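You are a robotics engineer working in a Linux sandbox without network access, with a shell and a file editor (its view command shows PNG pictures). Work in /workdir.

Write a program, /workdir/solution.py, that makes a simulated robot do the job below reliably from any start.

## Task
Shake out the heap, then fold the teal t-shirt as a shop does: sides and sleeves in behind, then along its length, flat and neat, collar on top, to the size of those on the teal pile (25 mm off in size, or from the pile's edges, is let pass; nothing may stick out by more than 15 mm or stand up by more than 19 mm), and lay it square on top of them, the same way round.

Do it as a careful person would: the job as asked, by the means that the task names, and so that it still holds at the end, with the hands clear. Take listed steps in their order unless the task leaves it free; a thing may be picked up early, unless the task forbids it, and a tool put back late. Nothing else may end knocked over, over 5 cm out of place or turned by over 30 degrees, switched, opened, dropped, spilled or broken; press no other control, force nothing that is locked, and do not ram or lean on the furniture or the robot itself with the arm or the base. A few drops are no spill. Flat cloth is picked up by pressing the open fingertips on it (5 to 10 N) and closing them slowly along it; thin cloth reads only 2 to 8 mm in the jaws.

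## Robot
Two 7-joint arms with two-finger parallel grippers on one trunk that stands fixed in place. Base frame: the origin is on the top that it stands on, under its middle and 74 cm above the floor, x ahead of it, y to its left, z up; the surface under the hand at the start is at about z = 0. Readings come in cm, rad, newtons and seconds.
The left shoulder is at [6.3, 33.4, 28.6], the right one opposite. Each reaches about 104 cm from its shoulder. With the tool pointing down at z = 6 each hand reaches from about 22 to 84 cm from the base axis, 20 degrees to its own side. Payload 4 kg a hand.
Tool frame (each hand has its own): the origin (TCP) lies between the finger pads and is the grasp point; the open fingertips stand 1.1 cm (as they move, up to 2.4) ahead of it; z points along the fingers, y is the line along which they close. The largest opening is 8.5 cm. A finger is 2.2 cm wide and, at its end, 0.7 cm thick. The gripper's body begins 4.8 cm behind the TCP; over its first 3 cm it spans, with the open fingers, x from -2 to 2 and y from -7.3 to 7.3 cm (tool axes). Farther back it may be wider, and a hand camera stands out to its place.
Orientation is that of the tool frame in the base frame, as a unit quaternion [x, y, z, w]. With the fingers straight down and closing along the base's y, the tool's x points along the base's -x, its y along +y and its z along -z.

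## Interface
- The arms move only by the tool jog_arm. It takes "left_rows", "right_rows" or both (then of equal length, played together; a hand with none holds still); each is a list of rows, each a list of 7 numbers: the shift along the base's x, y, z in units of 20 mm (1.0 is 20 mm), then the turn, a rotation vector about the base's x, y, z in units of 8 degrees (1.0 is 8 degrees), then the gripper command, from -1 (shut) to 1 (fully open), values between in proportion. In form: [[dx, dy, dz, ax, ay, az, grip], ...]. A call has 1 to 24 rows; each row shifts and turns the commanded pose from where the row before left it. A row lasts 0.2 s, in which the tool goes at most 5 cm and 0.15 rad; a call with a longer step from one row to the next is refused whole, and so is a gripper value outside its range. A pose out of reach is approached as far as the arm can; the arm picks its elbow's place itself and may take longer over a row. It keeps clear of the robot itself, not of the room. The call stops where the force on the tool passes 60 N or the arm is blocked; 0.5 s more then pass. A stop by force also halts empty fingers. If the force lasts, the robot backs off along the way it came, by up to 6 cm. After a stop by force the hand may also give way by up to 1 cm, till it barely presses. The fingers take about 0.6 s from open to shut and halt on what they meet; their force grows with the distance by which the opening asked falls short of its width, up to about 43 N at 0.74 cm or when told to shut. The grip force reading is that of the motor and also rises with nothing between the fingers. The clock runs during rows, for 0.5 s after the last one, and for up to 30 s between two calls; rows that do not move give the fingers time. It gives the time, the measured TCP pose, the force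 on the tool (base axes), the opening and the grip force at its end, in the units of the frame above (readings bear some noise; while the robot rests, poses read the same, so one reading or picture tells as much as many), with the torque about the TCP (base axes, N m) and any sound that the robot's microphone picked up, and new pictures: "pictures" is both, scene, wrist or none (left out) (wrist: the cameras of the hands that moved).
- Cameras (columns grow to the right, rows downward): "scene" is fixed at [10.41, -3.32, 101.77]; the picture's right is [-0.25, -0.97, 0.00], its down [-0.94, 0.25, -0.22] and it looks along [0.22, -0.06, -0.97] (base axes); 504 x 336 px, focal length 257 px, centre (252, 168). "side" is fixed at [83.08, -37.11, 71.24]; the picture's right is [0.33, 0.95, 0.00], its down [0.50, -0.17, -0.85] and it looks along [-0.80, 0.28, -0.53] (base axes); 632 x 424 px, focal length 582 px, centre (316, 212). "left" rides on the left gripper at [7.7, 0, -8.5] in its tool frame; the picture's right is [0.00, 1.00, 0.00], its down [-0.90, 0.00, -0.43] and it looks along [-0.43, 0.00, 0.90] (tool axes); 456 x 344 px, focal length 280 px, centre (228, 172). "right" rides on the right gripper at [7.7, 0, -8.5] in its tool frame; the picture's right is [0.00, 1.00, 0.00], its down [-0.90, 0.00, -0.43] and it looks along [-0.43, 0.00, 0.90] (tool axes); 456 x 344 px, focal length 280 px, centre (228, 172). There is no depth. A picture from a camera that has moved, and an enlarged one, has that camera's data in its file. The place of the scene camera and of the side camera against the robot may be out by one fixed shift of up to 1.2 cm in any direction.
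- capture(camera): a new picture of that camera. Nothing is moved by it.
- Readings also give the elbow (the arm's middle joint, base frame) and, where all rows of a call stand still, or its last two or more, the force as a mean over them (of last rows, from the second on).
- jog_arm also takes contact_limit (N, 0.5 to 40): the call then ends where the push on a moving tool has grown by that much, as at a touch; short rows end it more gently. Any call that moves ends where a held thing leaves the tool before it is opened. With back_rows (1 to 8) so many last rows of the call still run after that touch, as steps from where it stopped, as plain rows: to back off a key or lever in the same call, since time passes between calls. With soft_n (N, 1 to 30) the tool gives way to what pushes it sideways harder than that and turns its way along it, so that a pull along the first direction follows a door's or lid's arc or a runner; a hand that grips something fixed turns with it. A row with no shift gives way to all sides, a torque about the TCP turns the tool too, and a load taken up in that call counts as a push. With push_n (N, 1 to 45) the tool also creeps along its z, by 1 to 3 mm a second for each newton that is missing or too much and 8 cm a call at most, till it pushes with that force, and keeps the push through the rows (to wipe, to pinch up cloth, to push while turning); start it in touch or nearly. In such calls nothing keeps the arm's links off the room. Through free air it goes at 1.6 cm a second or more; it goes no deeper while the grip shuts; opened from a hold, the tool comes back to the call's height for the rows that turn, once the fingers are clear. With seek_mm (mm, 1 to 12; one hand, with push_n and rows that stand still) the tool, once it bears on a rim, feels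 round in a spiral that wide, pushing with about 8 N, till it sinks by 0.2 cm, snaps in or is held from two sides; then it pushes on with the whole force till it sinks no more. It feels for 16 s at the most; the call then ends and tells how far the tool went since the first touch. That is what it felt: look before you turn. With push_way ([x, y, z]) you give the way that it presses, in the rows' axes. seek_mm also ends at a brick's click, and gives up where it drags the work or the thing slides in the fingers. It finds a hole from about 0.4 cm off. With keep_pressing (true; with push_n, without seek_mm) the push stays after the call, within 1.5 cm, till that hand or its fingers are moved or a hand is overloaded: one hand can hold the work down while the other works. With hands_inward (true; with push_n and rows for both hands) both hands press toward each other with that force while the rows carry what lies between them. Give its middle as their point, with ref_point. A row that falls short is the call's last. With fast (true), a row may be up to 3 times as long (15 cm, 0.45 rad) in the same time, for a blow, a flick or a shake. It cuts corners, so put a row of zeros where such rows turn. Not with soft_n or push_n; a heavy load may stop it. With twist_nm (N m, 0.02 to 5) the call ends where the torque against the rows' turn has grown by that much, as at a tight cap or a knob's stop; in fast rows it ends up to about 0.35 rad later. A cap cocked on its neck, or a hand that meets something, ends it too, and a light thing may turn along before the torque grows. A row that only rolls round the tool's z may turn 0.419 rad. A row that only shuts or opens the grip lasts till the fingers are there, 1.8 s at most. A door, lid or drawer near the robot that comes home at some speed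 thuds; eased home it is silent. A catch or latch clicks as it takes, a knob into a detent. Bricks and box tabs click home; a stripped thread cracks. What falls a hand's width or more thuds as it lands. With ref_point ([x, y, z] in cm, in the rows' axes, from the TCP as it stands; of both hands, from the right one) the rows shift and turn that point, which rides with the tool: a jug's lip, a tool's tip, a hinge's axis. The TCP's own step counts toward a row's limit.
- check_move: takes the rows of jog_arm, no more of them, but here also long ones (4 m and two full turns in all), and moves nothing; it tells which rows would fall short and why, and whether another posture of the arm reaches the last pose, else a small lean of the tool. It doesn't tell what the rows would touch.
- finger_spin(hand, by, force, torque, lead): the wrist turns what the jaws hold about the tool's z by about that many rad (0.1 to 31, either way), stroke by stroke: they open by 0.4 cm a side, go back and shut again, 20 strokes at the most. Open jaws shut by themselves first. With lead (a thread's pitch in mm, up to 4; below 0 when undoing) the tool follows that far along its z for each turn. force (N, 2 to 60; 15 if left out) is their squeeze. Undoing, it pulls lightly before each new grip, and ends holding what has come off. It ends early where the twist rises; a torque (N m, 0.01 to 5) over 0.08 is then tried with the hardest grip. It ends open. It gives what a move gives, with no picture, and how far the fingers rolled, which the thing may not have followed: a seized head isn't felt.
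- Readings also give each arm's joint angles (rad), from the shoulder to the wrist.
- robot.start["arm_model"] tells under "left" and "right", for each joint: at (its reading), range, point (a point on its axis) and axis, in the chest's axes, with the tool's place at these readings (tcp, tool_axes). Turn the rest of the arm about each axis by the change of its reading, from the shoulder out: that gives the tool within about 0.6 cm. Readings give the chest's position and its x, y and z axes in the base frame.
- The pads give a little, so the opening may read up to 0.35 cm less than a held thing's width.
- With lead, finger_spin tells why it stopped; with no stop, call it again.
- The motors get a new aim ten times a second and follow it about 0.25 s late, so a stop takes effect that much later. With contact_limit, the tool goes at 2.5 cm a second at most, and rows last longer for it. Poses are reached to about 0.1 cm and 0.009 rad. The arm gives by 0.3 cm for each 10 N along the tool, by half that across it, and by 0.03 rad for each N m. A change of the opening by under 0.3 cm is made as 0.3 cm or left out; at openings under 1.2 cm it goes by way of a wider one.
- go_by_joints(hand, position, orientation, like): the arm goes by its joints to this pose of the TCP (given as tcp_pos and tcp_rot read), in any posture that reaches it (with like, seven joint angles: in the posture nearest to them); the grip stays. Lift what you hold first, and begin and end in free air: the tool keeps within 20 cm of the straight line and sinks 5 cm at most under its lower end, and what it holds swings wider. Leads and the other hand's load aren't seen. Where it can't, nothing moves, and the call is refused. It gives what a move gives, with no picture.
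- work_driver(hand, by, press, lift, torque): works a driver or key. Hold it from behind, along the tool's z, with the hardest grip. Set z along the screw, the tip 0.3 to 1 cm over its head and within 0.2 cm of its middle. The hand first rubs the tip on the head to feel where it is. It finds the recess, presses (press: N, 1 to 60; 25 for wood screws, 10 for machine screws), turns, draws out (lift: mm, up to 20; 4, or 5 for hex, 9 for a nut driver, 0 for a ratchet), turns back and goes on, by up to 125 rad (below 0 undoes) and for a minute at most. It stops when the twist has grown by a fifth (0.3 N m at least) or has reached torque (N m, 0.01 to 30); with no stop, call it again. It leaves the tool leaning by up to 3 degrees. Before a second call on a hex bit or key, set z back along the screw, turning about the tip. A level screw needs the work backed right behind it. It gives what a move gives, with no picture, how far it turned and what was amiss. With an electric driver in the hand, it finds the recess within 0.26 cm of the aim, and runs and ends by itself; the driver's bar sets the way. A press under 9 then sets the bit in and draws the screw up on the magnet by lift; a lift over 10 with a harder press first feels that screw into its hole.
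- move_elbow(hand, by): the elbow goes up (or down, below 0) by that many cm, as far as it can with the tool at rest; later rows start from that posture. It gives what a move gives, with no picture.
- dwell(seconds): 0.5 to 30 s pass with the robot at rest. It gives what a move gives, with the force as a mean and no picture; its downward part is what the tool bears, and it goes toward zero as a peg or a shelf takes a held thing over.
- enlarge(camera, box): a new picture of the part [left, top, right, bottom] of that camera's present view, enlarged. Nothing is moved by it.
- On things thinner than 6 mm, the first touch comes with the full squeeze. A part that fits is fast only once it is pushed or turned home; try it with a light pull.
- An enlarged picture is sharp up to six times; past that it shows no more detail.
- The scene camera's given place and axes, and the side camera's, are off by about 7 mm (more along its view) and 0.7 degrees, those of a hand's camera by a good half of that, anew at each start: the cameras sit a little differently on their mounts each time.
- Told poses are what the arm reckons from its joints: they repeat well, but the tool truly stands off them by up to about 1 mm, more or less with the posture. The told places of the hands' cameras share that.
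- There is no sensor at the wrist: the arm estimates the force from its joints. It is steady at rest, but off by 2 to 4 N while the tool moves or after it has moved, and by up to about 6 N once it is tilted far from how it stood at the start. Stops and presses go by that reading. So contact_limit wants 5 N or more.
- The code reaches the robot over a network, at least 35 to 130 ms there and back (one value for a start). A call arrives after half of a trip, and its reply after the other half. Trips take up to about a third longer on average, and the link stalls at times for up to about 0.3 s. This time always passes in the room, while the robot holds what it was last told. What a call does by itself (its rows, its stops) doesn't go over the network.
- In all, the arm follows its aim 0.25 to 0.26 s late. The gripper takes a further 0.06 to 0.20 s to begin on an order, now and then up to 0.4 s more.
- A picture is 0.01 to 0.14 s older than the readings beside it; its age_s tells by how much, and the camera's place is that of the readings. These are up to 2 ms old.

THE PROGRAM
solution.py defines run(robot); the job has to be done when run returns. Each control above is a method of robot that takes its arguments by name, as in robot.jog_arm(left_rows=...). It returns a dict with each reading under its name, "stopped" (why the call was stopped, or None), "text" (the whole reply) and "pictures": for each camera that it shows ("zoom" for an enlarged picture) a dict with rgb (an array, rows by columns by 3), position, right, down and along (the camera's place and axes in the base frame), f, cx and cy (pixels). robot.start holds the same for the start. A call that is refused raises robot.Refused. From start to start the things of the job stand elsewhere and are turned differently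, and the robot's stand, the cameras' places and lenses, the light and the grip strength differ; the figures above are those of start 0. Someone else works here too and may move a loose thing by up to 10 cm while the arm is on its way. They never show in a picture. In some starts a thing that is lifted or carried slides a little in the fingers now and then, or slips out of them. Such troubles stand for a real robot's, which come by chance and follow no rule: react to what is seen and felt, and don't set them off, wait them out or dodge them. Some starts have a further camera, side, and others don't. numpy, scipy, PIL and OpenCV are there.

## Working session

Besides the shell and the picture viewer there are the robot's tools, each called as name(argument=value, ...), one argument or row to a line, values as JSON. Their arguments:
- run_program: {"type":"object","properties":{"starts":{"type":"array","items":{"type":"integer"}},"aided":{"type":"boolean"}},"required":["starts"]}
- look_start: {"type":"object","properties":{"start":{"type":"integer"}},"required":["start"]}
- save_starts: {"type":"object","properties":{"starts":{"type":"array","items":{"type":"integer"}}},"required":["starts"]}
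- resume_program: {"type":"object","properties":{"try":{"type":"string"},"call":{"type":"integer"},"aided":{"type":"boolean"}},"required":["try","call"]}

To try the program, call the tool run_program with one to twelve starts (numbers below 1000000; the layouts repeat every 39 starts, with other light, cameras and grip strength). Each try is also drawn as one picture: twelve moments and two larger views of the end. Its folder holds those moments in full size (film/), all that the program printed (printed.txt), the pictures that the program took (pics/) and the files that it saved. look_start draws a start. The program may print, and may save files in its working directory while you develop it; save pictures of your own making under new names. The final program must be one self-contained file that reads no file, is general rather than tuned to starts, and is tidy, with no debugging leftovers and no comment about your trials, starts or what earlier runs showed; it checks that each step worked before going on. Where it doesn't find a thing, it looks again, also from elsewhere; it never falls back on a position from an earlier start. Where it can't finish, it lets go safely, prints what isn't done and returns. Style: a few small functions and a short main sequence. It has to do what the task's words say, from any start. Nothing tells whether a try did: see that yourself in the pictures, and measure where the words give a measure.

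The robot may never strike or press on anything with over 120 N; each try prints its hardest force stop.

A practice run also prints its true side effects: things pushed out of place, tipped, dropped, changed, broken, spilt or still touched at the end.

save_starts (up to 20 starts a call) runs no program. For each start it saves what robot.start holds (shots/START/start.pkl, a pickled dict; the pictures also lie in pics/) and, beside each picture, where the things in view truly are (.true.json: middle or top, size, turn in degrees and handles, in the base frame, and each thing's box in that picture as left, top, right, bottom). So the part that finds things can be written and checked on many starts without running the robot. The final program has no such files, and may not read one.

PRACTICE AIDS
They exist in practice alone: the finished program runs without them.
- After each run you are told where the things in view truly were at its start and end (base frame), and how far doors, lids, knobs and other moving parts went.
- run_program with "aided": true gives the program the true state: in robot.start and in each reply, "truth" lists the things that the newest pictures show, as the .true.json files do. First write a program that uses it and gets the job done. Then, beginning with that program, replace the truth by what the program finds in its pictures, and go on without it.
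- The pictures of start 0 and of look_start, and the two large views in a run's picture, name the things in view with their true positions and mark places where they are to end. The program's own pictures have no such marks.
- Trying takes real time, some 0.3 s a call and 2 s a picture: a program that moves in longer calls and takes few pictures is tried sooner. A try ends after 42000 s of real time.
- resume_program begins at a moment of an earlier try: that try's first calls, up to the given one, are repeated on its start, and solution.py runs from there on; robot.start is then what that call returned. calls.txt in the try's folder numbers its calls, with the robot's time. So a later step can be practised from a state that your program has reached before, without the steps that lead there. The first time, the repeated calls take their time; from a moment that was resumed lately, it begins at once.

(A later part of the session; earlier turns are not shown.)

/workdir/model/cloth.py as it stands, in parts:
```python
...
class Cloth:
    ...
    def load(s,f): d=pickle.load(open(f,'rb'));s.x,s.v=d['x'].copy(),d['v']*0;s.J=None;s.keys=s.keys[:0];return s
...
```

```bash
cd /workdir; ls runs | tail -20; cat /tmp/r.py; ls tools; for d in runs/021*; do echo == $d; grep -h "^## \(pile\|line\|half\|strip\|packet\|skew\|measures\|TROUBLE\)" $d/log.txt | cut -c1-260; done
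```

```text
020_start80
020_start84
020_start85
020_start86
020_start90
020_start91
020_start97
020_start99
021_start117
021_start122
021_start126
021_start132
021_start133
021_start134
021_start136
021_start138
021_start148
021_start153
021_start154
021_start155
import numpy as np
R=np.load('/tmp/k2.npy')
pp={50:(51,22),53:(49,23.5),57:(49,20),61:(40,20),65:(51,39.5),74:(47,24.5),78:(37,24.4),80:(46.4,40),84:(52,39.5),85:(44.4,30.3),86:(49.5,36.6),91:(50,22.4),97:(41.4,40.4),99:(39,20),101:(50.3,20.2),103:(43,35),108:(48.3,30)}
A=[[r[1],*p,0,r[7],r[5]] for r,p in zip(R,pp.values())]
for mn,p,v in ((-.28,(36.9,24.4),1.0),(-.29,(48.3,39.8),-2.07),(-.19,(44.9,25.1),.8),(-.97,(47.2,34.5),-1.9),(-1.15,(52.2,29.5),-1.2),(.89,(49.2,29.3),-.1),(-.38,(41.4,40.4),-1.6),(-1.1,(39,20),4.2),(-.72,(41.3,25.3),-.2),(-.37,(52.2,19.8),-.3),(.68,(49.1,19.2),.7)):
    A.append([mn,*p,2.4*mn-2,0.1-0.7*mn,v+0.3])
A=np.array(A); np.save('/tmp/A.npy',A)
for keep in (np.ones(len(A),bool),A[:,5]<4):
  B=A[keep]
  for name,X in (('mn py th',[B[:,0],B[:,2]-30,B[:,3]]),('mn py px th',[B[:,0],B[:,2]-30,B[:,1]-46,B[:,3]]),('mn th',[B[:,0],B[:,3]])):
    X=np.column_stack([np.ones(len(B))]+X); b=np.linalg.lstsq(X,B[:,5],rcond=None)[0]; s=np.sqrt(((B[:,5]-X@b)**2).sum()/(len(B)-len(b))); print(name,b.round(3),(s*np.sqrt(np.diag(np.linalg.inv(X.T@X)))).round(3),s.round(2))
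build.sh
common.py
diag.py
endbox.py
endnum.py
fake.py
faketruth.py
foldaim.py
grips.py
hang.py
hem.py
hm.py
k0.py
last.py
lg.py
nth.py
outline.py
pics.py
pk.py
pknum.py
rp.py
sheet.py
sheet2.py
stereo.py
t1.py
t2.py
== runs/021_start117
## pile pile={middle=[37.0, 24.8, 0.0] heading=-0.0 length=34.5 width=27.9 top=3.84 hem_y=1.75 print=[8.8, 0.7, -3.8]}
## line side=[54.2, -8.9, 0.0] shoulder=[49.6, -59.4, 0.0] hem=[51.6, -2.3, 0.0] length=57.12 area=2592.9
## line side=[55.9, -7.9, 0.0] shoulder=[43.0, -61.1, 0.0] hem=[45.1, -1.7, 0.0] length=59.4 area=2642.22
## half near=[-12.7, -13.5] edges=[[15.6, 31.0], [65.0, 22.3]]
## strip box={middle=[24.3, -33.5, 0.0] heading=87.93 length=67.68 width=26.73} sides=[[0.2, 26.1], [0.0, 26.5], [12.7, 26.4], [-0.0, 26.5], [-0.0, 25.9]]
## packet box={middle=[35.8, -14.7, 0.0] heading=81.25 length=34.81 width=28.72}
## pile pile={middle=[37.2, 24.7, 0.0] heading=0.0 length=34.8 width=27.9 top=3.84 hem_y=1.75 print=[8.6, 0.7, -4.0] far=57.3}
## skew skew=-0.28 square=-2.68
## measures collar=-1.68 fold=-0.6 length=0.48 left_side=0.85 right_side=2.15 width=2.4 turn=-4.76 outline=1.48 height=2.06
## measures collar=-1.89 fold=-1.2 length=0.09 left_side=0.85 right_side=1.85 width=2.1 turn=-4.51 outline=1.0 height=1.2
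## measures collar=-2.1 fold=-0.6 length=0.9 left_side=1.45 right_side=2.45 width=3.0 turn=-5.17 outline=1.49 height=1.1
## measures collar=-2.01 fold=-0.9 length=0.51 left_side=1.15 right_side=2.45 width=3.3 turn=-5.18 outline=0.97 height=0.9
## measures collar=-2.01 fold=-0.9 length=0.51 left_side=1.15 right_side=2.45 width=3.3 turn=-5.18 outline=0.97 height=0.9
## measures collar=-2.01 fold=-0.9 length=0.51 left_side=1.15 right_side=2.45 width=3.3 turn=-5.18 outline=0.97 height=0.9
== runs/021_start122
## pile pile={middle=[48.2, 40.1, 0.0] heading=4.09 length=34.93 width=27.98 top=3.56 hem_y=15.05 print=[8.6, 0.7, -3.5]}
## line side=[61.1, 3.5, 0.0] shoulder=[60.0, -46.8, 0.0] hem=[58.1, 10.3, 0.0] length=57.12 area=2739.78
## line side=[63.8, 6.8, 0.0] shoulder=[54.6, -46.9, 0.0] hem=[52.6, 13.0, 0.0] length=59.92 area=2874.42
## half near=[-14.6, -15.9] edges=[[18.1, 34.9], [66.1, 20.7]]
## strip box={middle=[31.1, -19.2, 0.0] heading=87.37 length=68.39 width=27.72} sides=[[-2.8, 24.2], [-1.8, 25.2], [9.4, 25.9], [0.2, 26.3], [-0.0, 26.1]]
## packet box={middle=[39.7, -9.6, 0.0] heading=82.87 length=35.05 width=28.69}
## pile pile={middle=[48.2, 40.0, 0.0] heading=4.09 length=34.88 width=27.96 top=3.56 hem_y=15.04 print=[8.7, 0.9, -3.2] far=72.0}
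## skew skew=-0.29 square=1.39
## measures collar=-0.65 fold=0.86 length=0.91 left_side=2.32 right_side=2.72 width=3.84 turn=4.77 outline=1.39 height=1.9
## measures collar=-0.69 fold=0.86 length=0.95 left_side=2.02 right_side=2.42 width=3.84 turn=5.48 outline=0.87 height=1.1
## measures collar=-0.77 fold=0.86 length=1.03 left_side=2.02 right_side=1.82 width=3.24 turn=5.02 outline=0.76 height=1.0
## measures collar=-0.8 fold=0.56 length=0.76 left_side=2.02 right_side=2.12 width=3.24 turn=4.59 outline=0.79 height=0.9
## measures collar=-0.8 fold=0.56 length=0.76 left_side=2.02 right_side=2.12 width=3.24 turn=4.59 outline=0.79 height=0.9
## measures collar=-0.8 fold=0.56 length=0.76 left_side=2.02 right_side=2.12 width=3.24 turn=4.59 outline=0.79 height=0.9
== runs/021_start126
## pile pile={middle=[45.3, 25.5, 0.0] heading=5.57 length=35.5 width=28.56 top=3.79 hem_y=2.48 print=[8.6, 1.0, -3.3]}
## line side=[58.7, -5.7, 0.0] shoulder=[54.3, -57.4, 0.0] hem=[56.1, 0.7, 0.0] length=58.18 area=2893.23
## line side=[59.3, -7.6, 0.0] shoulder=[47.5, -61.8, 0.0] hem=[48.8, -1.7, 0.0] length=60.13 area=2862.36
## half near=[-13.2, -15.9] edges=[[18.7, 35.2], [66.3, 20.4]]
## strip box={middle=[26.6, -31.9, 0.0] heading=88.87 length=69.08 width=27.78} sides=[[-0.4, 26.9], [0.1, 27.1], [15.2, 27.5], [0.0, 27.4], [0.2, 26.3]]
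## packet box={middle=[37.3, -12.8, 0.0] heading=83.86 length=36.05 width=29.02}
## pile pile={middle=[45.2, 25.6, 0.0] heading=5.44 length=35.78 width=28.66 top=3.79 hem_y=2.55 print=[8.8, 0.9, -3.4] far=67.5}
## skew skew=-0.19 square=2.99
## measures collar=-0.51 fold=0.41 length=0.32 left_side=0.77 right_side=0.27 width=0.74 turn=1.66 outline=0.64 height=2.51
## measures collar=-0.78 fold=0.11 length=0.29 left_side=1.07 right_side=0.57 width=1.34 turn=0.06 outline=0.48 height=1.21
## measures collar=-0.93 fold=0.11 length=0.44 left_side=1.07 right_side=0.87 width=1.34 turn=0.43 outline=0.47 height=1.21
## measures collar=-0.85 fold=0.41 length=0.66 left_side=1.37 right_side=0.87 width=1.64 turn=0.69 outline=0.56 height=0.71
## measures collar=-0.85 fold=0.41 length=0.66 left_side=1.37 right_side=0.87 width=1.64 turn=0.69 outline=0.56 height=0.71
## measures collar=-0.85 fold=0.41 length=0.66 left_side=1.37 right_side=0.87 width=1.64 turn=0.69 outline=0.56 height=0.71
== runs/021_start132
## pile pile={middle=[47.4, 34.0, 0.0] heading=-0.0 length=36.0 width=28.5 top=3.76 hem_y=11.05 print=[8.8, 1.3, -1.9]}
## line side=[57.2, 3.1, 0.0] shoulder=[56.6, -48.8, 0.0] hem=[54.1, 9.1, 0.0] length=57.95 area=2856.51
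## line side=[60.2, 1.3, 0.0] shoulder=[49.7, -52.8, 0.0] hem=[49.4, 7.9, 0.0] length=60.71 area=2886.39
## half near=[-14.6, -16.5] edges=[[18.3, 34.7], [66.7, 20.8]]
## strip box={middle=[28.0, -23.0, 0.0] heading=90.0 length=68.7 width=27.3} sides=[[-0.4, 26.0], [-0.1, 26.6], [13.4, 26.9], [-0.1, 26.9], [-0.1, 26.6]]
## packet box={middle=[37.8, -7.9, 0.0] heading=83.66 length=37.24 width=29.02}
## pile pile={middle=[47.4, 34.0, 0.0] heading=-0.0 length=36.0 width=28.5 top=3.76 hem_y=11.05 print=[8.8, 1.4, -1.9] far=67.8}
## skew skew=-0.97 square=-4.32
## measures collar=0.3 fold=1.2 length=0.3 left_side=2.35 right_side=2.45 width=3.9 turn=5.56 outline=1.5 height=2.24
## measures collar=0.26 fold=1.2 length=0.34 left_side=2.95 right_side=2.45 width=4.5 turn=4.54 outline=1.79 height=1.1
## measures collar=0.17 fold=1.2 length=0.43 left_side=2.35 right_side=2.75 width=4.2 turn=3.81 outline=1.19 height=1.0
## measures collar=0.22 fold=0.6 length=-0.22 left_side=2.65 right_side=2.45 width=4.2 turn=4.24 outline=1.46 height=1.1
## measures collar=0.22 fold=0.6 length=-0.22 left_side=2.65 right_side=2.45 width=4.2 turn=4.24 outline=1.46 height=1.1
## measures collar=0.22 fold=0.6 length=-0.22 left_side=2.65 right_side=2.45 width=4.2 turn=4.24 outline=1.46 height=1.1
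== runs/021_start133
## pile pile={middle=[52.8, 29.4, 0.0] heading=-0.0 length=34.8 width=27.6 top=3.85 hem_y=6.4 print=[8.6, 1.1, -2.1]}
## line side=[61.4, -5.1, 0.0] shoulder=[59.5, -55.5, 0.0] hem=[58.5, 1.0, 0.0] length=56.49 area=2738.07
## line side=[64.4, -3.0, 0.0] shoulder=[54.0, -56.2, 0.0] hem=[53.1, 3.1, 0.0] length=59.28 area=2857.95
## half near=[-13.2, -14.9] edges=[[18.3, 34.9], [65.4, 19.8]]
## strip box={middle=[32.5, -27.3, 0.0] heading=90.0 length=67.8 width=27.3} sides=[[-0.7, 26.4], [-0.1, 26.6], [11.2, 26.2], [0.3, 25.8], [0.5, 25.4]]
## packet box={middle=[39.1, -10.2, 0.0] heading=83.99 length=34.55 width=27.43}
## pile pile={middle=[52.9, 29.7, 0.0] heading=1.4 length=34.67 width=27.7 top=3.85 hem_y=6.66 print=[8.5, 0.7, -3.5] far=72.6}
## skew skew=-1.15 square=-3.37
## measures collar=0.9 fold=0.97 length=-0.54 left_side=1.85 right_side=1.05 width=2.6 turn=2.54 outline=0.5 height=1.6
## measures collar=0.78 fold=1.27 length=-0.11 left_side=1.85 right_side=1.65 width=3.2 turn=0.17 outline=0.46 height=1.0
## measures collar=0.64 fold=0.97 length=-0.27 left_side=1.85 right_side=1.35 width=2.9 turn=1.69 outline=0.41 height=1.0
## measures collar=0.54 fold=0.97 length=-0.17 left_side=1.55 right_side=1.65 width=2.9 turn=1.17 outline=0.42 height=1.0
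## measures collar=0.54 fold=0.97 length=-0.17 left_side=1.55 right_side=1.65 width=2.9 turn=1.17 outline=0.42 height=1.0
## measures collar=0.54 fold=0.97 length=-0.17 left_side=1.55 right_side=1.65 width=2.9 turn=1.17 outline=0.42 height=1.0
== runs/021_start134
## pile pile={middle=[49.9, 29.5, 0.0] heading=-6.07 length=34.82 width=27.95 top=3.67 hem_y=6.54 print=[8.4, 0.7, -3.6]}
## line side=[62.0, -1.9, 0.0] shoulder=[61.1, -53.1, 0.0] hem=[58.9, 4.9, 0.0] length=58.13 area=2929.41
## line side=[65.0, -2.9, 0.0] shoulder=[53.8, -57.4, 0.0] hem=[54.1, 3.4, 0.0] length=60.79 area=2975.49
## half near=[-15.1, -17.4] edges=[[17.9, 34.3], [67.3, 19.9]]
## strip box={middle=[32.8, -24.8, 0.0] heading=90.37 length=69.31 width=26.9} sides=[[0.2, 26.3], [0.4, 26.8], [10.1, 26.9], [0.4, 26.5], [0.2, 25.7]]
## packet box={middle=[40.3, -9.0, 0.0] heading=85.5 length=34.76 width=27.14}
## pile pile={middle=[49.9, 29.7, 0.0] heading=-5.57 length=34.79 width=27.86 top=3.67 hem_y=6.73 print=[8.4, 0.6, -4.4] far=72.6}
## skew skew=0.89 square=-5.44
## measures collar=0.79 fold=1.21 length=-0.19 left_side=0.27 right_side=1.27 width=0.94 turn=0.47 outline=0.4 height=1.1
## measures collar=0.46 fold=0.61 length=-0.45 left_side=-0.03 right_side=1.57 width=0.94 turn=2.6 outline=0.62 height=0.9
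## measures collar=0.46 fold=0.91 length=-0.15 left_side=0.27 right_side=1.57 width=1.54 turn=2.2 outline=0.82 height=0.8
## measures collar=0.46 fold=0.91 length=-0.15 left_side=0.27 right_side=1.57 width=1.54 turn=2.2 outline=0.82 height=0.8
## measures collar=0.46 fold=0.91 length=-0.15 left_side=0.27 right_side=1.57 width=1.54 turn=2.2 outline=0.82 height=0.8
## measures collar=0.46 fold=0.91 length=-0.15 left_side=0.27 right_side=1.57 width=1.54 turn=2.2 outline=0.82 height=0.8
== runs/021_start136
## pile pile={middle=[42.1, 40.6, 0.0] heading=2.79 length=35.08 width=28.09 top=3.87 hem_y=15.63 print=[8.6, 1.1, -3.1]}
## line side=[57.8, 3.5, 0.0] shoulder=[55.7, -46.8, 0.0] hem=[54.9, 10.0, 0.0] length=56.84 area=2571.66
## line side=[59.3, 7.3, 0.0] shoulder=[49.5, -46.2, 0.0] hem=[48.3, 13.6, 0.0] length=59.88 area=2665.35
## half near=[-13.3, -14.3] edges=[[15.5, 31.3], [65.9, 21.3]]
## strip box={middle=[27.7, -19.0, 0.0] heading=88.93 length=68.39 width=26.29} sides=[[-0.4, 25.1], [0.0, 25.9], [14.3, 25.7], [0.3, 25.8], [0.7, 25.7]]
## packet box={middle=[38.3, -8.9, 0.0] heading=79.8 length=34.69 width=27.58}
## pile pile={middle=[42.2, 40.8, 0.0] heading=3.58 length=35.03 width=28.18 top=3.87 hem_y=15.78 print=[8.6, 0.9, -3.7] far=62.7}
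## skew skew=-0.38 square=0.68
## measures collar=0.85 fold=1.38 length=-0.06 left_side=0.11 right_side=2.31 width=1.82 turn=4.46 outline=1.0 height=1.53
## measures collar=0.53 fold=1.08 length=-0.04 left_side=0.11 right_side=2.61 width=1.82 turn=3.35 outline=1.12 height=2.3
## measures collar=0.45 fold=1.38 length=0.34 left_side=0.41 right_side=2.61 width=2.12 turn=1.74 outline=0.94 height=0.9
## measures collar=0.45 fold=1.38 length=0.34 left_side=0.41 right_side=2.61 width=2.12 turn=1.74 outline=0.94 height=0.9
## measures collar=0.45 fold=1.38 length=0.34 left_side=0.41 right_side=2.61 width=2.12 turn=1.74 outline=0.94 height=0.9
## measures collar=0.45 fold=1.38 length=0.34 left_side=0.41 right_side=2.61 width=2.12 turn=1.74 outline=0.94 height=0.9
== runs/021_start138
## pile pile={middle=[39.4, 21.1, 0.0] heading=-4.09 length=35.52 width=28.68 top=3.86 hem_y=-1.94 print=[8.6, 0.7, -4.1]}
## line side=[56.3, -14.4, 0.0] shoulder=[51.4, -65.6, 0.0] hem=[53.8, -7.7, 0.0] length=57.95 area=2789.91
## line side=[58.4, -13.5, 0.0] shoulder=[44.5, -67.4, 0.0] hem=[48.1, -7.1, 0.0] length=60.41 area=2815.56
## half near=[-12.7, -17.6] edges=[[18.6, 34.7], [67.1, 19.5]]
## strip box={middle=[25.2, -37.3, 0.0] heading=86.8 length=69.33 width=28.69} sides=[[-0.6, 27.1], [-1.0, 27.2], [18.1, 27.5], [-0.1, 26.7], [0.1, 26.3]]
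## packet box={middle=[36.6, -18.1, 0.0] heading=82.52 length=37.44 width=28.7}
## pile pile={middle=[39.4, 21.1, 0.0] heading=-3.99 length=35.49 width=28.63 top=3.86 hem_y=-1.89 print=[8.6, 0.6, -3.8] far=62.4}
## skew skew=-1.1 square=-8.63
## measures collar=-1.83 fold=0.56 length=1.78 left_side=2.29 right_side=0.59 width=1.67 turn=-7.71 outline=1.01 height=2.74
## measures collar=-2.22 fold=0.26 length=1.87 left_side=2.89 right_side=1.19 width=3.17 turn=-5.87 outline=1.18 height=2.04
## measures collar=-2.19 fold=0.26 length=1.85 left_side=2.29 right_side=1.19 width=2.87 turn=-6.51 outline=1.06 height=1.54
## measures collar=-2.19 fold=0.86 length=2.44 left_side=2.59 right_side=0.89 width=2.57 turn=-6.62 outline=0.81 height=3.84
## measures collar=-2.21 fold=0.26 length=1.87 left_side=2.89 right_side=0.59 width=2.87 turn=-6.79 outline=0.92 height=2.7
## measures collar=-2.21 fold=0.26 length=1.87 left_side=3.19 right_side=0.89 width=2.87 turn=-6.24 outline=0.78 height=2.2
== runs/021_start148
## pile pile={middle=[42.0, 25.5, 0.0] heading=-0.0 length=35.4 width=28.2 top=3.81 hem_y=2.5 print=[8.6, 1.2, -1.5]}
## line side=[53.9, -7.5, 0.0] shoulder=[52.4, -59.4, 0.0] hem=[51.0, -1.1, 0.0] length=58.33 area=2695.5
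## line side=[58.7, -9.3, 0.0] shoulder=[45.0, -63.3, 0.0] hem=[48.2, -2.6, 0.0] length=60.82 area=2815.92
## half near=[-14.2, -15.6] edges=[[18.1, 34.6], [66.8, 21.1]]
## strip box={middle=[24.8, -33.0, 0.0] heading=86.55 length=69.41 width=27.25} sides=[[-0.1, 26.5], [0.1, 26.9], [15.6, 26.7], [-0.1, 26.5], [-0.1, 26.0]]
## packet box={middle=[37.4, -16.0, 0.0] heading=71.77 length=35.7 width=28.27}
## pile pile={middle=[42.0, 25.6, 0.0] heading=1.4 length=35.18 width=28.06 top=3.81 hem_y=2.62 print=[8.6, 1.0, -2.4] far=62.7}
## skew skew=-0.72 square=-2.32
## measures collar=-0.72 fold=0.71 length=0.83 left_side=0.47 right_side=2.07 width=1.94 turn=-2.24 outline=1.07 height=1.99
## measures collar=-0.89 fold=0.71 length=1.0 left_side=0.77 right_side=2.37 width=2.54 turn=-3.33 outline=0.88 height=1.3
## measures collar=-0.96 fold=1.01 length=1.36 left_side=1.07 right_side=2.67 width=2.84 turn=-2.71 outline=0.97 height=0.9
## measures collar=-0.96 fold=1.01 length=1.36 left_side=1.07 right_side=2.67 width=2.84 turn=-2.71 outline=0.97 height=0.9
## measures collar=-0.96 fold=1.01 length=1.36 left_side=1.07 right_side=2.67 width=2.84 turn=-2.71 outline=0.97 height=0.9
## measures collar=-0.96 fold=1.01 length=1.36 left_side=1.07 right_side=2.67 width=2.84 turn=-2.71 outline=0.97 height=0.9
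== runs/021_start153
## pile pile={middle=[52.6, 20.2, 0.0] heading=0.0 length=35.1 width=27.9 top=3.75 hem_y=-2.75 print=[8.7, 1.5, -0.7]}
## line side=[60.8, -14.8, 0.0] shoulder=[58.7, -65.8, 0.0] hem=[57.9, -8.0, 0.0] length=57.8 area=2859.39
## line side=[62.0, -12.2, 0.0] shoulder=[51.3, -66.0, 0.0] hem=[51.0, -5.9, 0.0] length=60.13 area=2893.14
## half near=[-12.5, -14.7] edges=[[18.5, 35.1], [66.4, 20.3]]
## strip box={middle=[30.8, -37.6, 0.0] heading=90.9 length=68.37 width=26.4} sides=[[-0.1, 25.7], [0.4, 26.2], [8.6, 26.0], [0.1, 25.6], [-0.0, 24.9]]
## packet box={middle=[39.2, -19.2, 0.0] heading=82.06 length=34.94 width=27.87}
## pile pile={middle=[52.6, 20.2, 0.0] heading=0.0 length=35.1 width=27.9 top=3.75 hem_y=-2.75 print=[8.7, 1.4, -1.3] far=72.3}
## skew skew=-0.37 square=-2.88
## measures collar=-0.95 fold=-0.15 length=0.2 left_side=-0.35 right_side=0.65 width=-0.3 turn=-0.59 outline=0.74 height=1.95
## measures collar=-1.08 fold=0.15 length=0.63 left_side=0.25 right_side=0.95 width=0.3 turn=-1.06 outline=0.81 height=1.2
## measures collar=-1.09 fold=0.15 length=0.64 left_side=0.25 right_side=1.25 width=0.6 turn=-1.65 outline=0.87 height=1.0
## measures collar=-1.17 fold=0.15 length=0.72 left_side=0.25 right_side=1.25 width=0.3 turn=-1.51 outline=0.94 height=1.25
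## measures collar=-1.17 fold=0.15 length=0.72 left_side=0.25 right_side=1.25 width=0.3 turn=-1.51 outline=0.94 height=1.25
## measures collar=-1.17 fold=0.15 length=0.72 left_side=0.25 right_side=1.25 width=0.3 turn=-1.51 outline=0.94 height=1.25
== runs/021_start154
## pile pile={middle=[42.6, 29.2, 0.0] heading=-0.0 length=35.4 width=27.9 top=3.85 hem_y=6.25 print=[8.5, 1.4, -1.9]}
## line side=[56.0, -4.2, 0.0] shoulder=[52.7, -55.9, 0.0] hem=[53.3, 1.6, 0.0] length=57.53 area=2775.69
## TROUBLE amiss=the shirt does not lie front up
## TROUBLE amiss=no sleeve lies open
## TROUBLE amiss=no sleeve lies open
== runs/021_start155
## pile pile={middle=[50.2, 20.0, 0.0] heading=-5.44 length=35.92 width=28.78 top=3.91 hem_y=-3.01 print=[8.8, 0.7, -4.0]}
## line side=[63.8, -14.5, 0.0] shoulder=[59.3, -66.1, 0.0] hem=[61.2, -8.6, 0.0] length=57.54 area=2870.19
## line side=[65.6, -12.6, 0.0] shoulder=[53.8, -66.8, 0.0] hem=[55.2, -6.8, 0.0] length=60.07 area=2936.88
## half near=[-13.7, -15.0] edges=[[18.0, 35.5], [66.6, 21.7]]
## strip box={middle=[34.0, -37.9, 0.0] heading=90.93 length=68.96 width=28.01} sides=[[0.2, 28.1], [0.7, 28.0], [11.5, 27.7], [0.3, 27.3], [0.6, 26.7]]
## packet box={middle=[40.9, -18.9, 0.0] heading=86.63 length=36.96 width=29.98}
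## pile pile={middle=[50.2, 20.0, 0.0] heading=-5.31 length=35.89 width=28.84 top=3.91 hem_y=-3.01 print=[8.7, 0.7, -4.1] far=73.5}
## skew skew=0.68 square=-5.68
## measures collar=-0.53 fold=0.96 length=0.89 left_side=1.88 right_side=1.08 width=2.66 turn=0.62 outline=0.99 height=2.09
## measures collar=-0.68 fold=0.96 length=1.04 left_side=1.88 right_side=1.08 width=2.66 turn=-1.13 outline=0.91 height=1.19
## measures collar=-0.56 fold=0.96 length=0.92 left_side=1.88 right_side=1.38 width=2.66 turn=-1.43 outline=0.95 height=1.19
## measures collar=-0.59 fold=0.66 length=0.64 left_side=1.88 right_side=1.38 width=2.96 turn=-1.26 outline=0.79 height=1.19
## measures collar=-0.59 fold=0.66 length=0.64 left_side=1.88 right_side=1.38 width=2.96 turn=-1.26 outline=0.79 height=1.19
## measures collar=-0.59 fold=0.66 length=0.64 left_side=1.88 right_side=1.38 width=2.96 turn=-1.26 outline=0.79 height=1.19
```

```bash
cd /workdir; cat tools/outline.py; cat tools/endbox.py; cat tools/nth.py
```

```text
"""outline.py RUN [index]: the last look at the pile from straight above, with the pile's rectangle (28.6 x 37.2) and the 2.5 cm band"""
import sys,re,os; sys.path.insert(0,os.path.dirname(__file__))
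from rp import *
G={}; exec(open('/workdir/src/core.py').read(),G); way=G['way']
run=sys.argv[1]; which=sys.argv[2] if len(sys.argv)>2 else 'last'; ims=[]
def sheet(pic,mid,h,z,res=0.125):
    u,v=np.meshgrid(np.arange(23,-23,-res),np.arange(20,-20,-res),indexing='ij')
    xyz=np.r_[mid[:2],z]+u[...,None]*way(h)+v[...,None]*way(h+90)
    return u,v,np.uint8(np.clip(G['lookup'](pic,pic['rgb'],xyz),0,255)),G['lookup'](pic,G['colours'](pic)[0],xyz)>0.5
def prof(u,v,m): 
    m=G['largest'](m); return np.array([[v[r][m[r]].max(),v[r][m[r]].min()] if m[r].any() else [np.nan]*2 for r in [np.argmin(abs(u[:,0]-x)) for x in (-12,-8,-4,0,5,10,15)]])
for sid in sids(run):
    log=open(f'/workdir/runs/{int(run):03d}_start{sid}/log.txt').read()
    P=pics(run,sid); E=[p for p in P if re.search('^(pat|end)',p[0])]
    if not E: continue
    k=P.index(E[0]); B=[p for p in P[:k] if 'measure_pile' in p[0]][-2:]
    pm=re.findall(r'## pile pile=\{middle=(\[.*?\]) heading=(\S+)',log[:log.index('## lumps')])[-1]; mid,h=np.array(eval(pm[0])),float(pm[1])
    pair=E[-2:] if which=='last' else E[:2]
    u,v,im,m=sheet(load(pair[1][1]),mid,h,4.7); _,_,im0,m0=sheet(load(pair[0][1]),mid,h,4.7); im[u<-2]=im0[u<-2]; m[u<-2]=m0[u<-2]
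    _,_,_,mb=sheet(load(B[1][1]),mid,h,3.0)
    p,pb=prof(u,v,m),prof(u,v,mb)
    print(sid,'L',p[:,0].round(1),'R',(-p[:,1]).round(1),'W %.1f'%(np.nanmax(p[:,0])-np.nanmin(p[:,1])),'pile',pb[3].round(1))
    im=np.ascontiguousarray(np.uint8(np.clip(im*(150/np.percentile(im[m][:,1],60)),0,255)))
    for d,c in((0,(255,0,0)),(2.5,(0,0,255))): cv2.rectangle(im,(int((20-14.3-d)*8),int((23-18.6-d)*8)),(int((20+14.3+d)*8),int((23+18.6+d)*8)),c,1)
    cv2.putText(im,str(sid),(3,14),0,0.5,(255,0,255),2); ims.append(im)
save('/workdir/view/a.png',tile(ims,4))
"""truth after the last pat in the pile's frame"""
import sys,re,numpy as np; sys.path.insert(0,'/workdir/tools')
from rp import pics,sids
for run in sys.argv[1:]:
  for sid in sids(run):
    log=open(f'/workdir/runs/{int(run):03d}_start{sid}/log.txt').read()
    P=eval(re.search(r'## true (.*)',log).group(1))
    L=[p for p in pics(run,sid) if re.search('^(end|pat)',p[0]) and p[2]]
    if not L or not P: continue
    c,yaw=max(P,key=lambda p:p[0][2]); a=np.radians((yaw+180)%180-90)
    f=lambda p:np.r_[(np.array(p[:2])-c[:2])@np.array([[np.cos(a),-np.sin(a)],[np.sin(a),np.cos(a)]])].round(1)
    t=L[-1][2]; B=np.array([f(p) for p in t['box']]); s=B[np.argsort(B[:,0])]; near,far=s[:2][np.argsort(s[:2,1])],s[2:][np.argsort(s[2:,1])]
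    m=re.findall(r'## measures (.*)',log)[-1]; m=dict(x.split('=') for x in m.split())
    pm=re.findall(r'## pile pile=\{middle=(\[.*?\]) heading=(\S+)',log)[-1]
    print(run,sid,f"near={near.tolist()} far={far.tolist()} top={t['top']} neck={f(t['neck']).tolist()} | L{m['left_side']} R{m['right_side']} W{m['width']} T{m['turn']} pileerr={f(eval(pm[0])).tolist()} {float(pm[1])-np.degrees(a):.1f}")
# nth.py out ncol scale run sids tagregex index [crop l,t,r,b]
import sys,os,re; sys.path.insert(0,os.path.dirname(__file__))
from rp import *
out,n,sc,run,ss,pat,idx=sys.argv[1],int(sys.argv[2]),float(sys.argv[3]),sys.argv[4],sys.argv[5],sys.argv[6],int(sys.argv[7])
crop=list(map(float,sys.argv[8].split(','))) if len(sys.argv)>8 else (0,0,1,1)
ims=[]
for sid in (sids(run) if ss=='all' else ss.split(',')):
    L=[p for p in pics(run,sid) if re.search(pat,p[0])]
    if not L or idx>=len(L): continue
    tag,f,t=L[idx]; c=load(f); k=sc*456/c['rgb'].shape[1]
    im=np.ascontiguousarray(cv2.resize(c['rgb'],None,fx=k,fy=k,interpolation=cv2.INTER_AREA if k<1 else cv2.INTER_CUBIC))
    for i,p in enumerate(project(c,p)*k for p in ((t['own_corners']+[t['neck']]) if t else [])):
        if np.abs(p).max()<3000: cv2.circle(im,(int(p[0]),int(p[1])),2,[(255,0,0),(255,128,0),(255,0,255),(80,80,255),(255,255,255)][i],-1)
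    h,w=im.shape[:2]; im=np.ascontiguousarray(im[int(crop[1]*h):int(crop[3]*h),int(crop[0]*w):int(crop[2]*w)])
    cv2.putText(im,f"{sid} {tag[-22:]} top={t['top'] if t else ''}",(3,14),0,0.45,(255,255,0),1); ims.append(im)
save(out,tile(ims,n))
```

```bash
cd /workdir; python tools/outline.py 21; python /tmp/r.py
```

```text
117 L [15.2 15.2 14.9 14.9 14.9 13.9 13.4] R [14.  15.5 14.9 14.6 14.4 14.4 14.6] W 30.8 pile [ 13.1 -13.5]
122 L [13.2 15.4 15.9 15.5 15.2 14.5 14.1] R [15.4 15.9 15.9 16.  15.8 15.1 14.4] W 31.9 pile [ 13.2 -13.5]
126 L [15.5 15.9 16.  15.8 15.1 14.8 14.2] R [15.  15.6 15.5 15.1 14.6 14.6 14.4] W 31.6 pile [ 13.4 -14. ]
132 L [15.4 15.2 16.5 16.4 15.6 14.8 13.6] R [16.  16.9 16.6 16.6 16.4 15.8 15.2] W 33.4 pile [ 13.9 -13.8]
133 L [15.2 15.8 15.4 14.8 14.4 13.8 13.1] R [15.4 15.8 15.6 15.1 14.8 14.5 14.5] W 31.5 pile [ 13.1 -13.6]
134 L [13.9 14.2 14.2 13.9 13.9 13.1 13. ] R [15.2 15.8 15.5 15.1 14.8 14.4 14.2] W 30.0 pile [ 13.  -13.8]
136 L [13.9 14.4 14.4 14.2 13.8 13.2 12.9] R [15.9 16.  15.9 15.6 14.9 14.6 14.4] W 30.4 pile [ 13.4 -13.8]
138 L [16.4 16.8 17.  17.  16.5 15.8 14.9] R [13.8 14.4 14.5 14.9 14.5 14.  13.6] W 31.9 pile [ 13.2 -14.1]
148 L [15.1 15.4 15.1 14.4 14.  13.9 13.4] R [15.9 16.6 16.8 15.9 15.5 15.5 15.5] W 32.1 pile [ 13.4 -13.6]
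153 L [13.8 14.  14.2 14.2 14.1 13.8 13.5] R [14.9 15.1 14.8 14.2 13.9 13.9 13.5] W 29.4 pile [ 13.5 -13.5]
155 L [15.5 16.5 16.8 16.5 15.9 15.  14.5] R [15.9 16.  16.1 15.9 15.4 15.  14.8] W 32.9 pile [ 13.6 -14.2]
mn py th [-0.515  0.935 -0.133 -0.329] [0.259 0.295 0.029 0.136] 1.12
mn py px th [-0.44   1.077 -0.122 -0.097 -0.313] [0.241 0.279 0.027 0.043 0.126] 1.03
mn th [-0.289  1.35  -0.403] [0.34  0.375 0.181] 1.5
mn py th [-0.408  1.081 -0.106 -0.165] [0.197 0.225 0.023 0.109] 0.84
mn py px th [-0.364  1.168 -0.101 -0.068 -0.169] [0.186 0.215 0.022 0.033 0.102] 0.79
mn th [-0.208  1.432 -0.174] [0.262 0.289 0.149] 1.15
```

View /workdir/view/a.png

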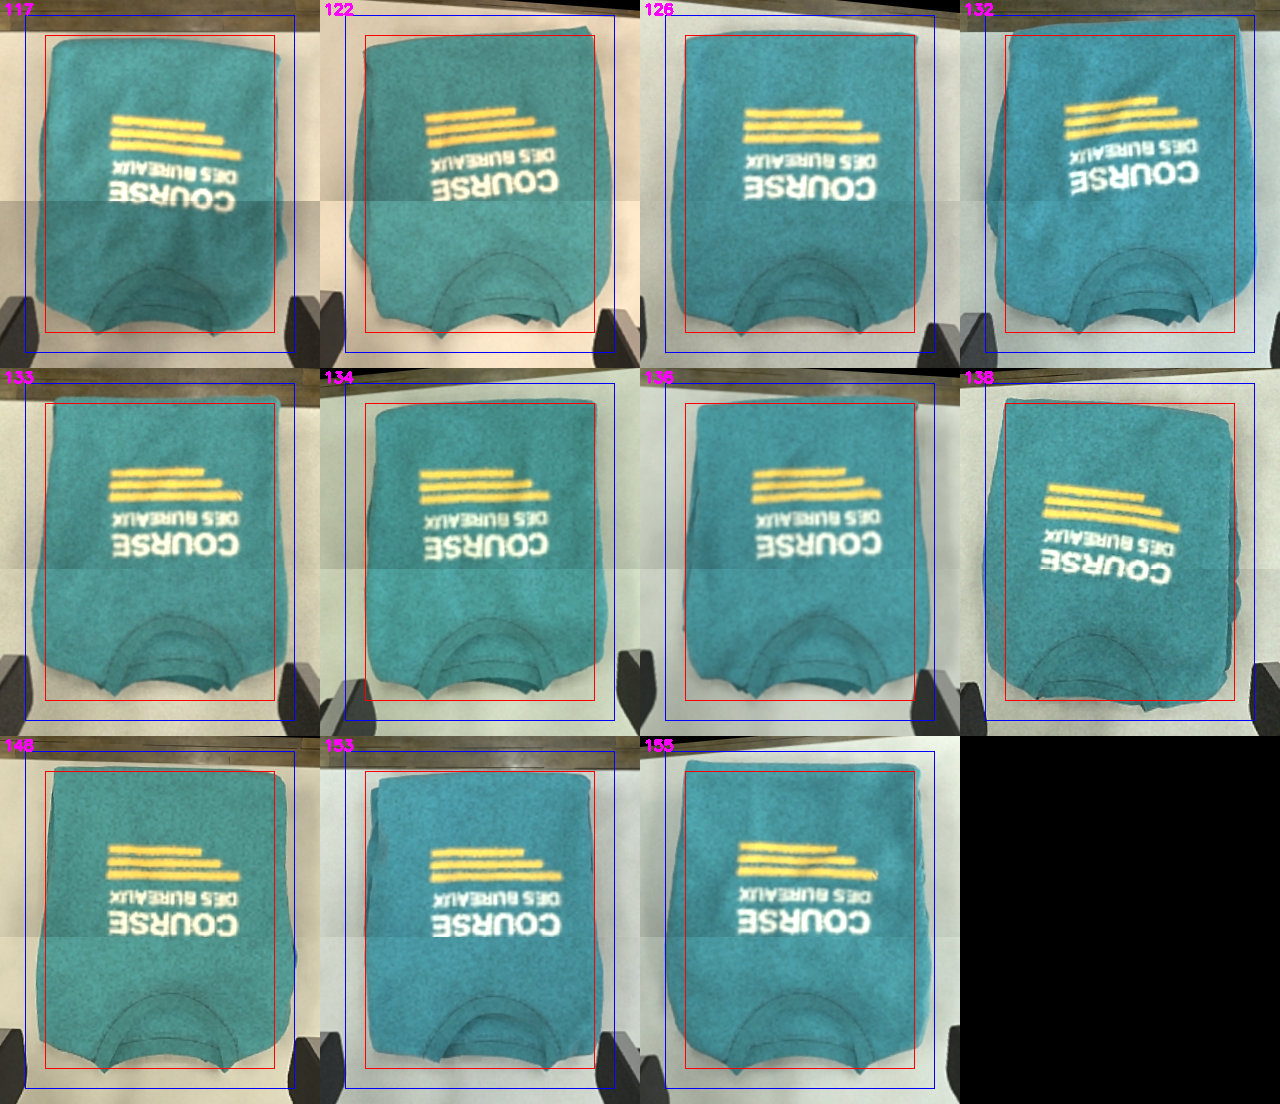

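```bash
cd /workdir; cat > /tmp/r2.py <<'E'
import numpy as np
A=np.load('/tmp/A.npy'); np.set_printoptions(linewidth=150,suppress=True)
r=np.hypot(A[:,1]-6,A[:,2]+33)
print(np.column_stack([A,r]).round(2))
for keep in (np.ones(len(A),bool),A[:,5]<4):
  B=A[keep]; rr=r[keep]-74.6
  for name,X,y in (('skew r | -shift',[B[:,0],rr],B[:,5]-B[:,4]),('skew r th| -shift',[B[:,0],rr,B[:,3]],B[:,5]-B[:,4]),('skew r shift',[B[:,0],rr,B[:,4]],B[:,5]),('skew r r2| -shift',[B[:,0],rr,rr**2/100],B[:,5]-B[:,4])):
    X=np.column_stack([np.ones(len(B))]+X); b=np.linalg.lstsq(X,y,rcond=None)[0]; s=np.sqrt(((y-X@b)**2).sum()/(len(B)-len(b))); print(name,b.round(3),(s*np.sqrt(np.diag(np.linalg.inv(X.T@X)))).round(3),s.round(2))
E
python /tmp/r2.py; cat tools/hang.py | head -40; sed -n '/def lay_on_pile/,/^def pat(/p' old/src20/main.py
```

```text
[[ 1.07 51.   22.    0.    1.    1.9  71.06]
 [ 1.15 49.   23.5   0.    1.    0.11 71.  ]
 [ 0.97 49.   20.    0.    1.    0.9  68.25]
 [-0.47 40.   20.    0.    1.   -0.03 62.97]
 [ 1.22 51.   39.5   0.    1.    0.89 85.33]
 [-0.19 47.   24.5   0.    1.   -0.71 70.62]
 [-0.48 37.   24.4   0.    0.9   0.4  65.24]
 [-1.4  46.4  40.    0.    0.9  -2.54 83.43]
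 [-2.05 52.   39.5   0.    0.9  -4.33 85.86]
 [-0.4  44.4  30.3   0.    0.9  -0.63 74.04]
 [-0.45 49.5  36.6   0.    0.9  -1.8  82.08]
 [ 0.43 50.   22.4   0.    0.9   2.79 70.75]
 [-0.89 41.4  40.4   0.    0.9  -1.88 81.49]
 [-0.27 39.   20.    0.    0.9   1.79 62.43]
 [-1.14 50.3  20.2   0.    0.9  -1.27 69.23]
 [-0.01 43.   35.    0.    0.9  -2.   77.41]
 [ 0.06 48.3  30.    0.    0.9  -0.75 75.88]
 [-0.28 36.9  24.4  -2.67  0.3   1.3  65.19]
 [-0.29 48.3  39.8  -2.7   0.3  -1.77 84.2 ]
 [-0.19 44.9  25.1  -2.46  0.23  1.1  69.92]
 [-0.97 47.2  34.5  -4.33  0.78 -1.6  79.08]
 [-1.15 52.2  29.5  -4.76  0.9  -0.9  77.72]
 [ 0.89 49.2  29.3   0.14 -0.52  0.2  75.81]
 [-0.38 41.4  40.4  -2.91  0.37 -1.3  81.49]
 [-1.1  39.   20.   -4.64  0.87  4.5  62.43]
 [-0.72 41.3  25.3  -3.73  0.6   0.1  68.15]
 [-0.37 52.2  19.8  -2.89  0.36  0.   70.16]
 [ 0.68 49.1  19.2  -0.37 -0.38  1.   67.69]]
skew r | -shift [-0.823  0.896 -0.161] [0.238 0.281 0.032] 1.19
skew r th| -shift [-1.173  1.212 -0.15  -0.392] [0.233 0.261 0.028 0.124] 1.02
skew r shift [-0.152  0.797 -0.161  0.013] [0.437 0.275 0.03  0.548] 1.14
skew r r2| -shift [-1.12   1.02  -0.153  0.641] [0.334 0.295 0.032 0.509] 1.17
skew r | -shift [-0.872  1.155 -0.123] [0.185 0.227 0.026] 0.92
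skew r th| -shift [-1.098  1.318 -0.122 -0.263] [0.193 0.217 0.024 0.109] 0.84
skew r shift [-0.147  1.054 -0.122 -0.069] [0.315 0.205 0.023 0.395] 0.82
skew r r2| -shift [-0.931  1.174 -0.122  0.129] [0.271 0.239 0.027 0.429] 0.94
"""hem corners, sleeves, neck relative to the hands while the packet hangs: hang.py RUN sids"""
import sys,re,json,numpy as np
run,ss=sys.argv[1:3]; pat=sys.argv[3] if len(sys.argv)>3 else 'foldgrip_left|lifted|over_scene|laying|put_left'
for sid in ss.split(','):
    print('==',sid); last=None
    for l in open(f'/workdir/runs/{int(run):03d}_start{sid}/log.txt'):
        m=re.findall(r'\| (\[.*?\]) F',l)
        if len(m)==2: last=np.array([json.loads(x) for x in m])
        if 'PIC end0' in l: break
        m=re.match(r'\d+ PIC (\S+) (\[\[.*?\]\]) neck (\[.*?\])',l)
        if m and re.search(pat,m.group(1)):
            o=last.mean(0); v=last[0]-last[1]; v[2]=0; v/=np.linalg.norm(v); e=np.array([v[1],-v[0],0])
            f=lambda p:np.round([(p-o)@e,(p-o)@v,p[2]-o[2]],1).tolist()
            P=np.array(json.loads(m.group(2))+[json.loads(m.group(3))])
            print(f'{m.group(1):14s} span {np.linalg.norm(last[0]-last[1]):.1f} z {o[2]:.1f} hems',f(P[0]),f(P[1]),'sleeves',f(P[2]),f(P[3]),'neck',f(P[4]))
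def lay_on_pile(arms, pile, box, plan):
    """Lift the folded shirt by the corners of its fold, turn its front to the robot and lay it on the pile, collar first."""
    with suppress(Trouble):
        measure_pile(arms, pile)
    u, e, bite, turn = way(box.heading), way(pile.heading), V.fold_bite, box.heading - 180
    arms.move({"left": (at_height(box.middle + 17 * u, 24) + [12, 0, 0], 0, 1)})
    middle, half = take_corners(arms, plan, box.middle, u, "left", V.fold_in, opening=V.fold_open, bite=bite, least=0.44, level=1.1)
    hang, lifted = pile.top + box.length + 2.5 - bite, middle - 12 * u
    start = pile.middle - V.start * e + V.left * way(pile.heading + 90)
    last = pile.middle + (box.length / 2 + 1.6 - bite) * e + V.last_left * way(pile.heading + 90) + (pile.top + V.put_z) * UP

    def both(p, heading=pile.heading, pitch=-25):
        return by_tips({hand: (p + SIDE[hand] * (half + 0.2) * way(heading + 90), pitched(heading, heading + 90, pitch)) for hand in HANDS},
                       PITCH if p[2] < 20 else None)

    arms.move(both(middle - u + 12 * UP, turn, 0), both(middle - 7 * u + 26 * UP, turn, 0), step=3)
    arms.move(*[both(lifted + (start - lifted) * [share ** 2, share, 0] + (hang + 4.5) * UP, turn + (pile.heading - turn) * turned, -25 * share ** 2)
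                for share, turned in ((0, 0.25), (0.25, 0.5), (0.5, 0.75), (0.75, 1), (0.95, 1), (1, 1))], step=3.5)
    peek("over", ("scene",))
    arms.move(*[both(start + ahead * e + (hang - down) * UP) for ahead, down in ((2, 0), (7.5, 6.5), (15.5, 13.5))],
              both(last - 9 * e + 9.5 * UP), both(last - 3 * e + 3 * UP), both(last), step=2.8)
    peek("put", ("left",))
    arms.lay_edge(both, last, 5 * e, 4.5)
    arms.move(both(at_height(last - 4 * e, 24)))
    arms.move({"right": ([42, -25, 35], 10, 1), "left": ([42, pile.middle[1] + 4, 35], 0, 1)})


def pat(arms, pile, relief, cells):
```

```bash
cd /workdir; grep -n "PIC\|^##" runs/021_start154/log.txt | head -50 | cut -c1-200; python tools/rp.py view/a.png 3 1 raw 21 154 'overview'
```

```text
4:4 PIC find_pile-look_left
9:9 PIC find_pile-measure_pile_left
11:11 PIC find_pile-measure_pile_left
13:13 PIC find_pile-measure_pile_left
15:## pile pile={middle=[42.6, 29.2, 0.0] heading=-0.0 length=35.4 width=27.9 top=3.85 hem_y=6.25 print=[8.5, 1.4, -1.9]}
16:## true []
17:## far far=62.7
20:17 PIC take_tip-overview_right
23:20 PIC take_tip-find_tip_right
29:## took widths=[850.0, 43.0] forces=[0.0, 40.0]
35:31 PIC take_shoulder-bare_shoulder_left
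37:33 PIC take_shoulder-bare_shoulder_left
38:## tip first=[42.5, -6.2, 23.3] tip=[40.8, -8.0, 23.1] length=75.39
47:42 PIC take_shoulder-bare_shoulder_right
48:## diagonal neck=[37.7, -51.0, 0.0] heading=134.01 score=0.8 yellow=25.74 off=[-14.1, 6.5, 0.0]
53:## took widths=[29.0, 25.0] forces=[40.2, 39.4]
62:55 PIC draw_over_edge-release_left
65:58 PIC draw_over_edge-overview_right
67:## flat area=2775.69 yellow=0.0
68:## collar neck=[32.2, -61.4, 0.0] heading=87.85 score=0.85 yellow=0.0
69:## line side=[56.0, -4.2, 0.0] shoulder=[52.7, -55.9, 0.0] hem=[53.3, 1.6, 0.0] length=57.53 area=2775.69
76:## took widths=[40.0, 32.0] forces=[39.6, 39.5]
84:73 PIC draw_over_edge-release_left
87:76 PIC draw_over_edge-overview_right
89:## TROUBLE amiss=the shirt does not lie front up
90:78 PIC note_scene
91:79 PIC note_side
99:87 PIC take_again-survey_left
101:89 PIC take_again-survey_left
105:93 PIC take_again-take_tip_right
108:96 PIC take_again-take_tip_right
115:## took widths=[853.0, 47.0] forces=[0.1, 40.0]
121:108 PIC take_shoulder-bare_shoulder_left
123:110 PIC take_shoulder-bare_shoulder_left
124:## tip first=[46.3, -9.1, 23.5] tip=[48.3, -6.4, 23.8] length=75.01
133:119 PIC take_shoulder-bare_shoulder_right
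134:## diagonal neck=[18.9, -46.3, 0.0] heading=112.62 score=0.8 yellow=0.0 off=[-8.0, 17.5, 0.0]
140:125 PIC take_shoulder-bare_shoulder_right
142:127 PIC take_shoulder-bare_shoulder_right
143:## tip first=[47.9, 10.3, 19.5] tip=[49.0, 8.0, 20.5] length=78.55
153:137 PIC take_shoulder-bare_shoulder_right
154:## diagonal neck=[45.1, -51.0, 0.0] heading=147.75 score=0.68 yellow=12.6 off=[-20.7, -2.3, 0.0]
155:## TROUBLE amiss=no sleeve lies open
156:138 PIC note_scene
157:139 PIC note_side
165:147 PIC take_again-put_down_left
173:155 PIC take_again-survey_left
175:157 PIC take_again-survey_left
179:161 PIC take_again-take_tip_right
182:164 PIC take_again-take_tip_right
```

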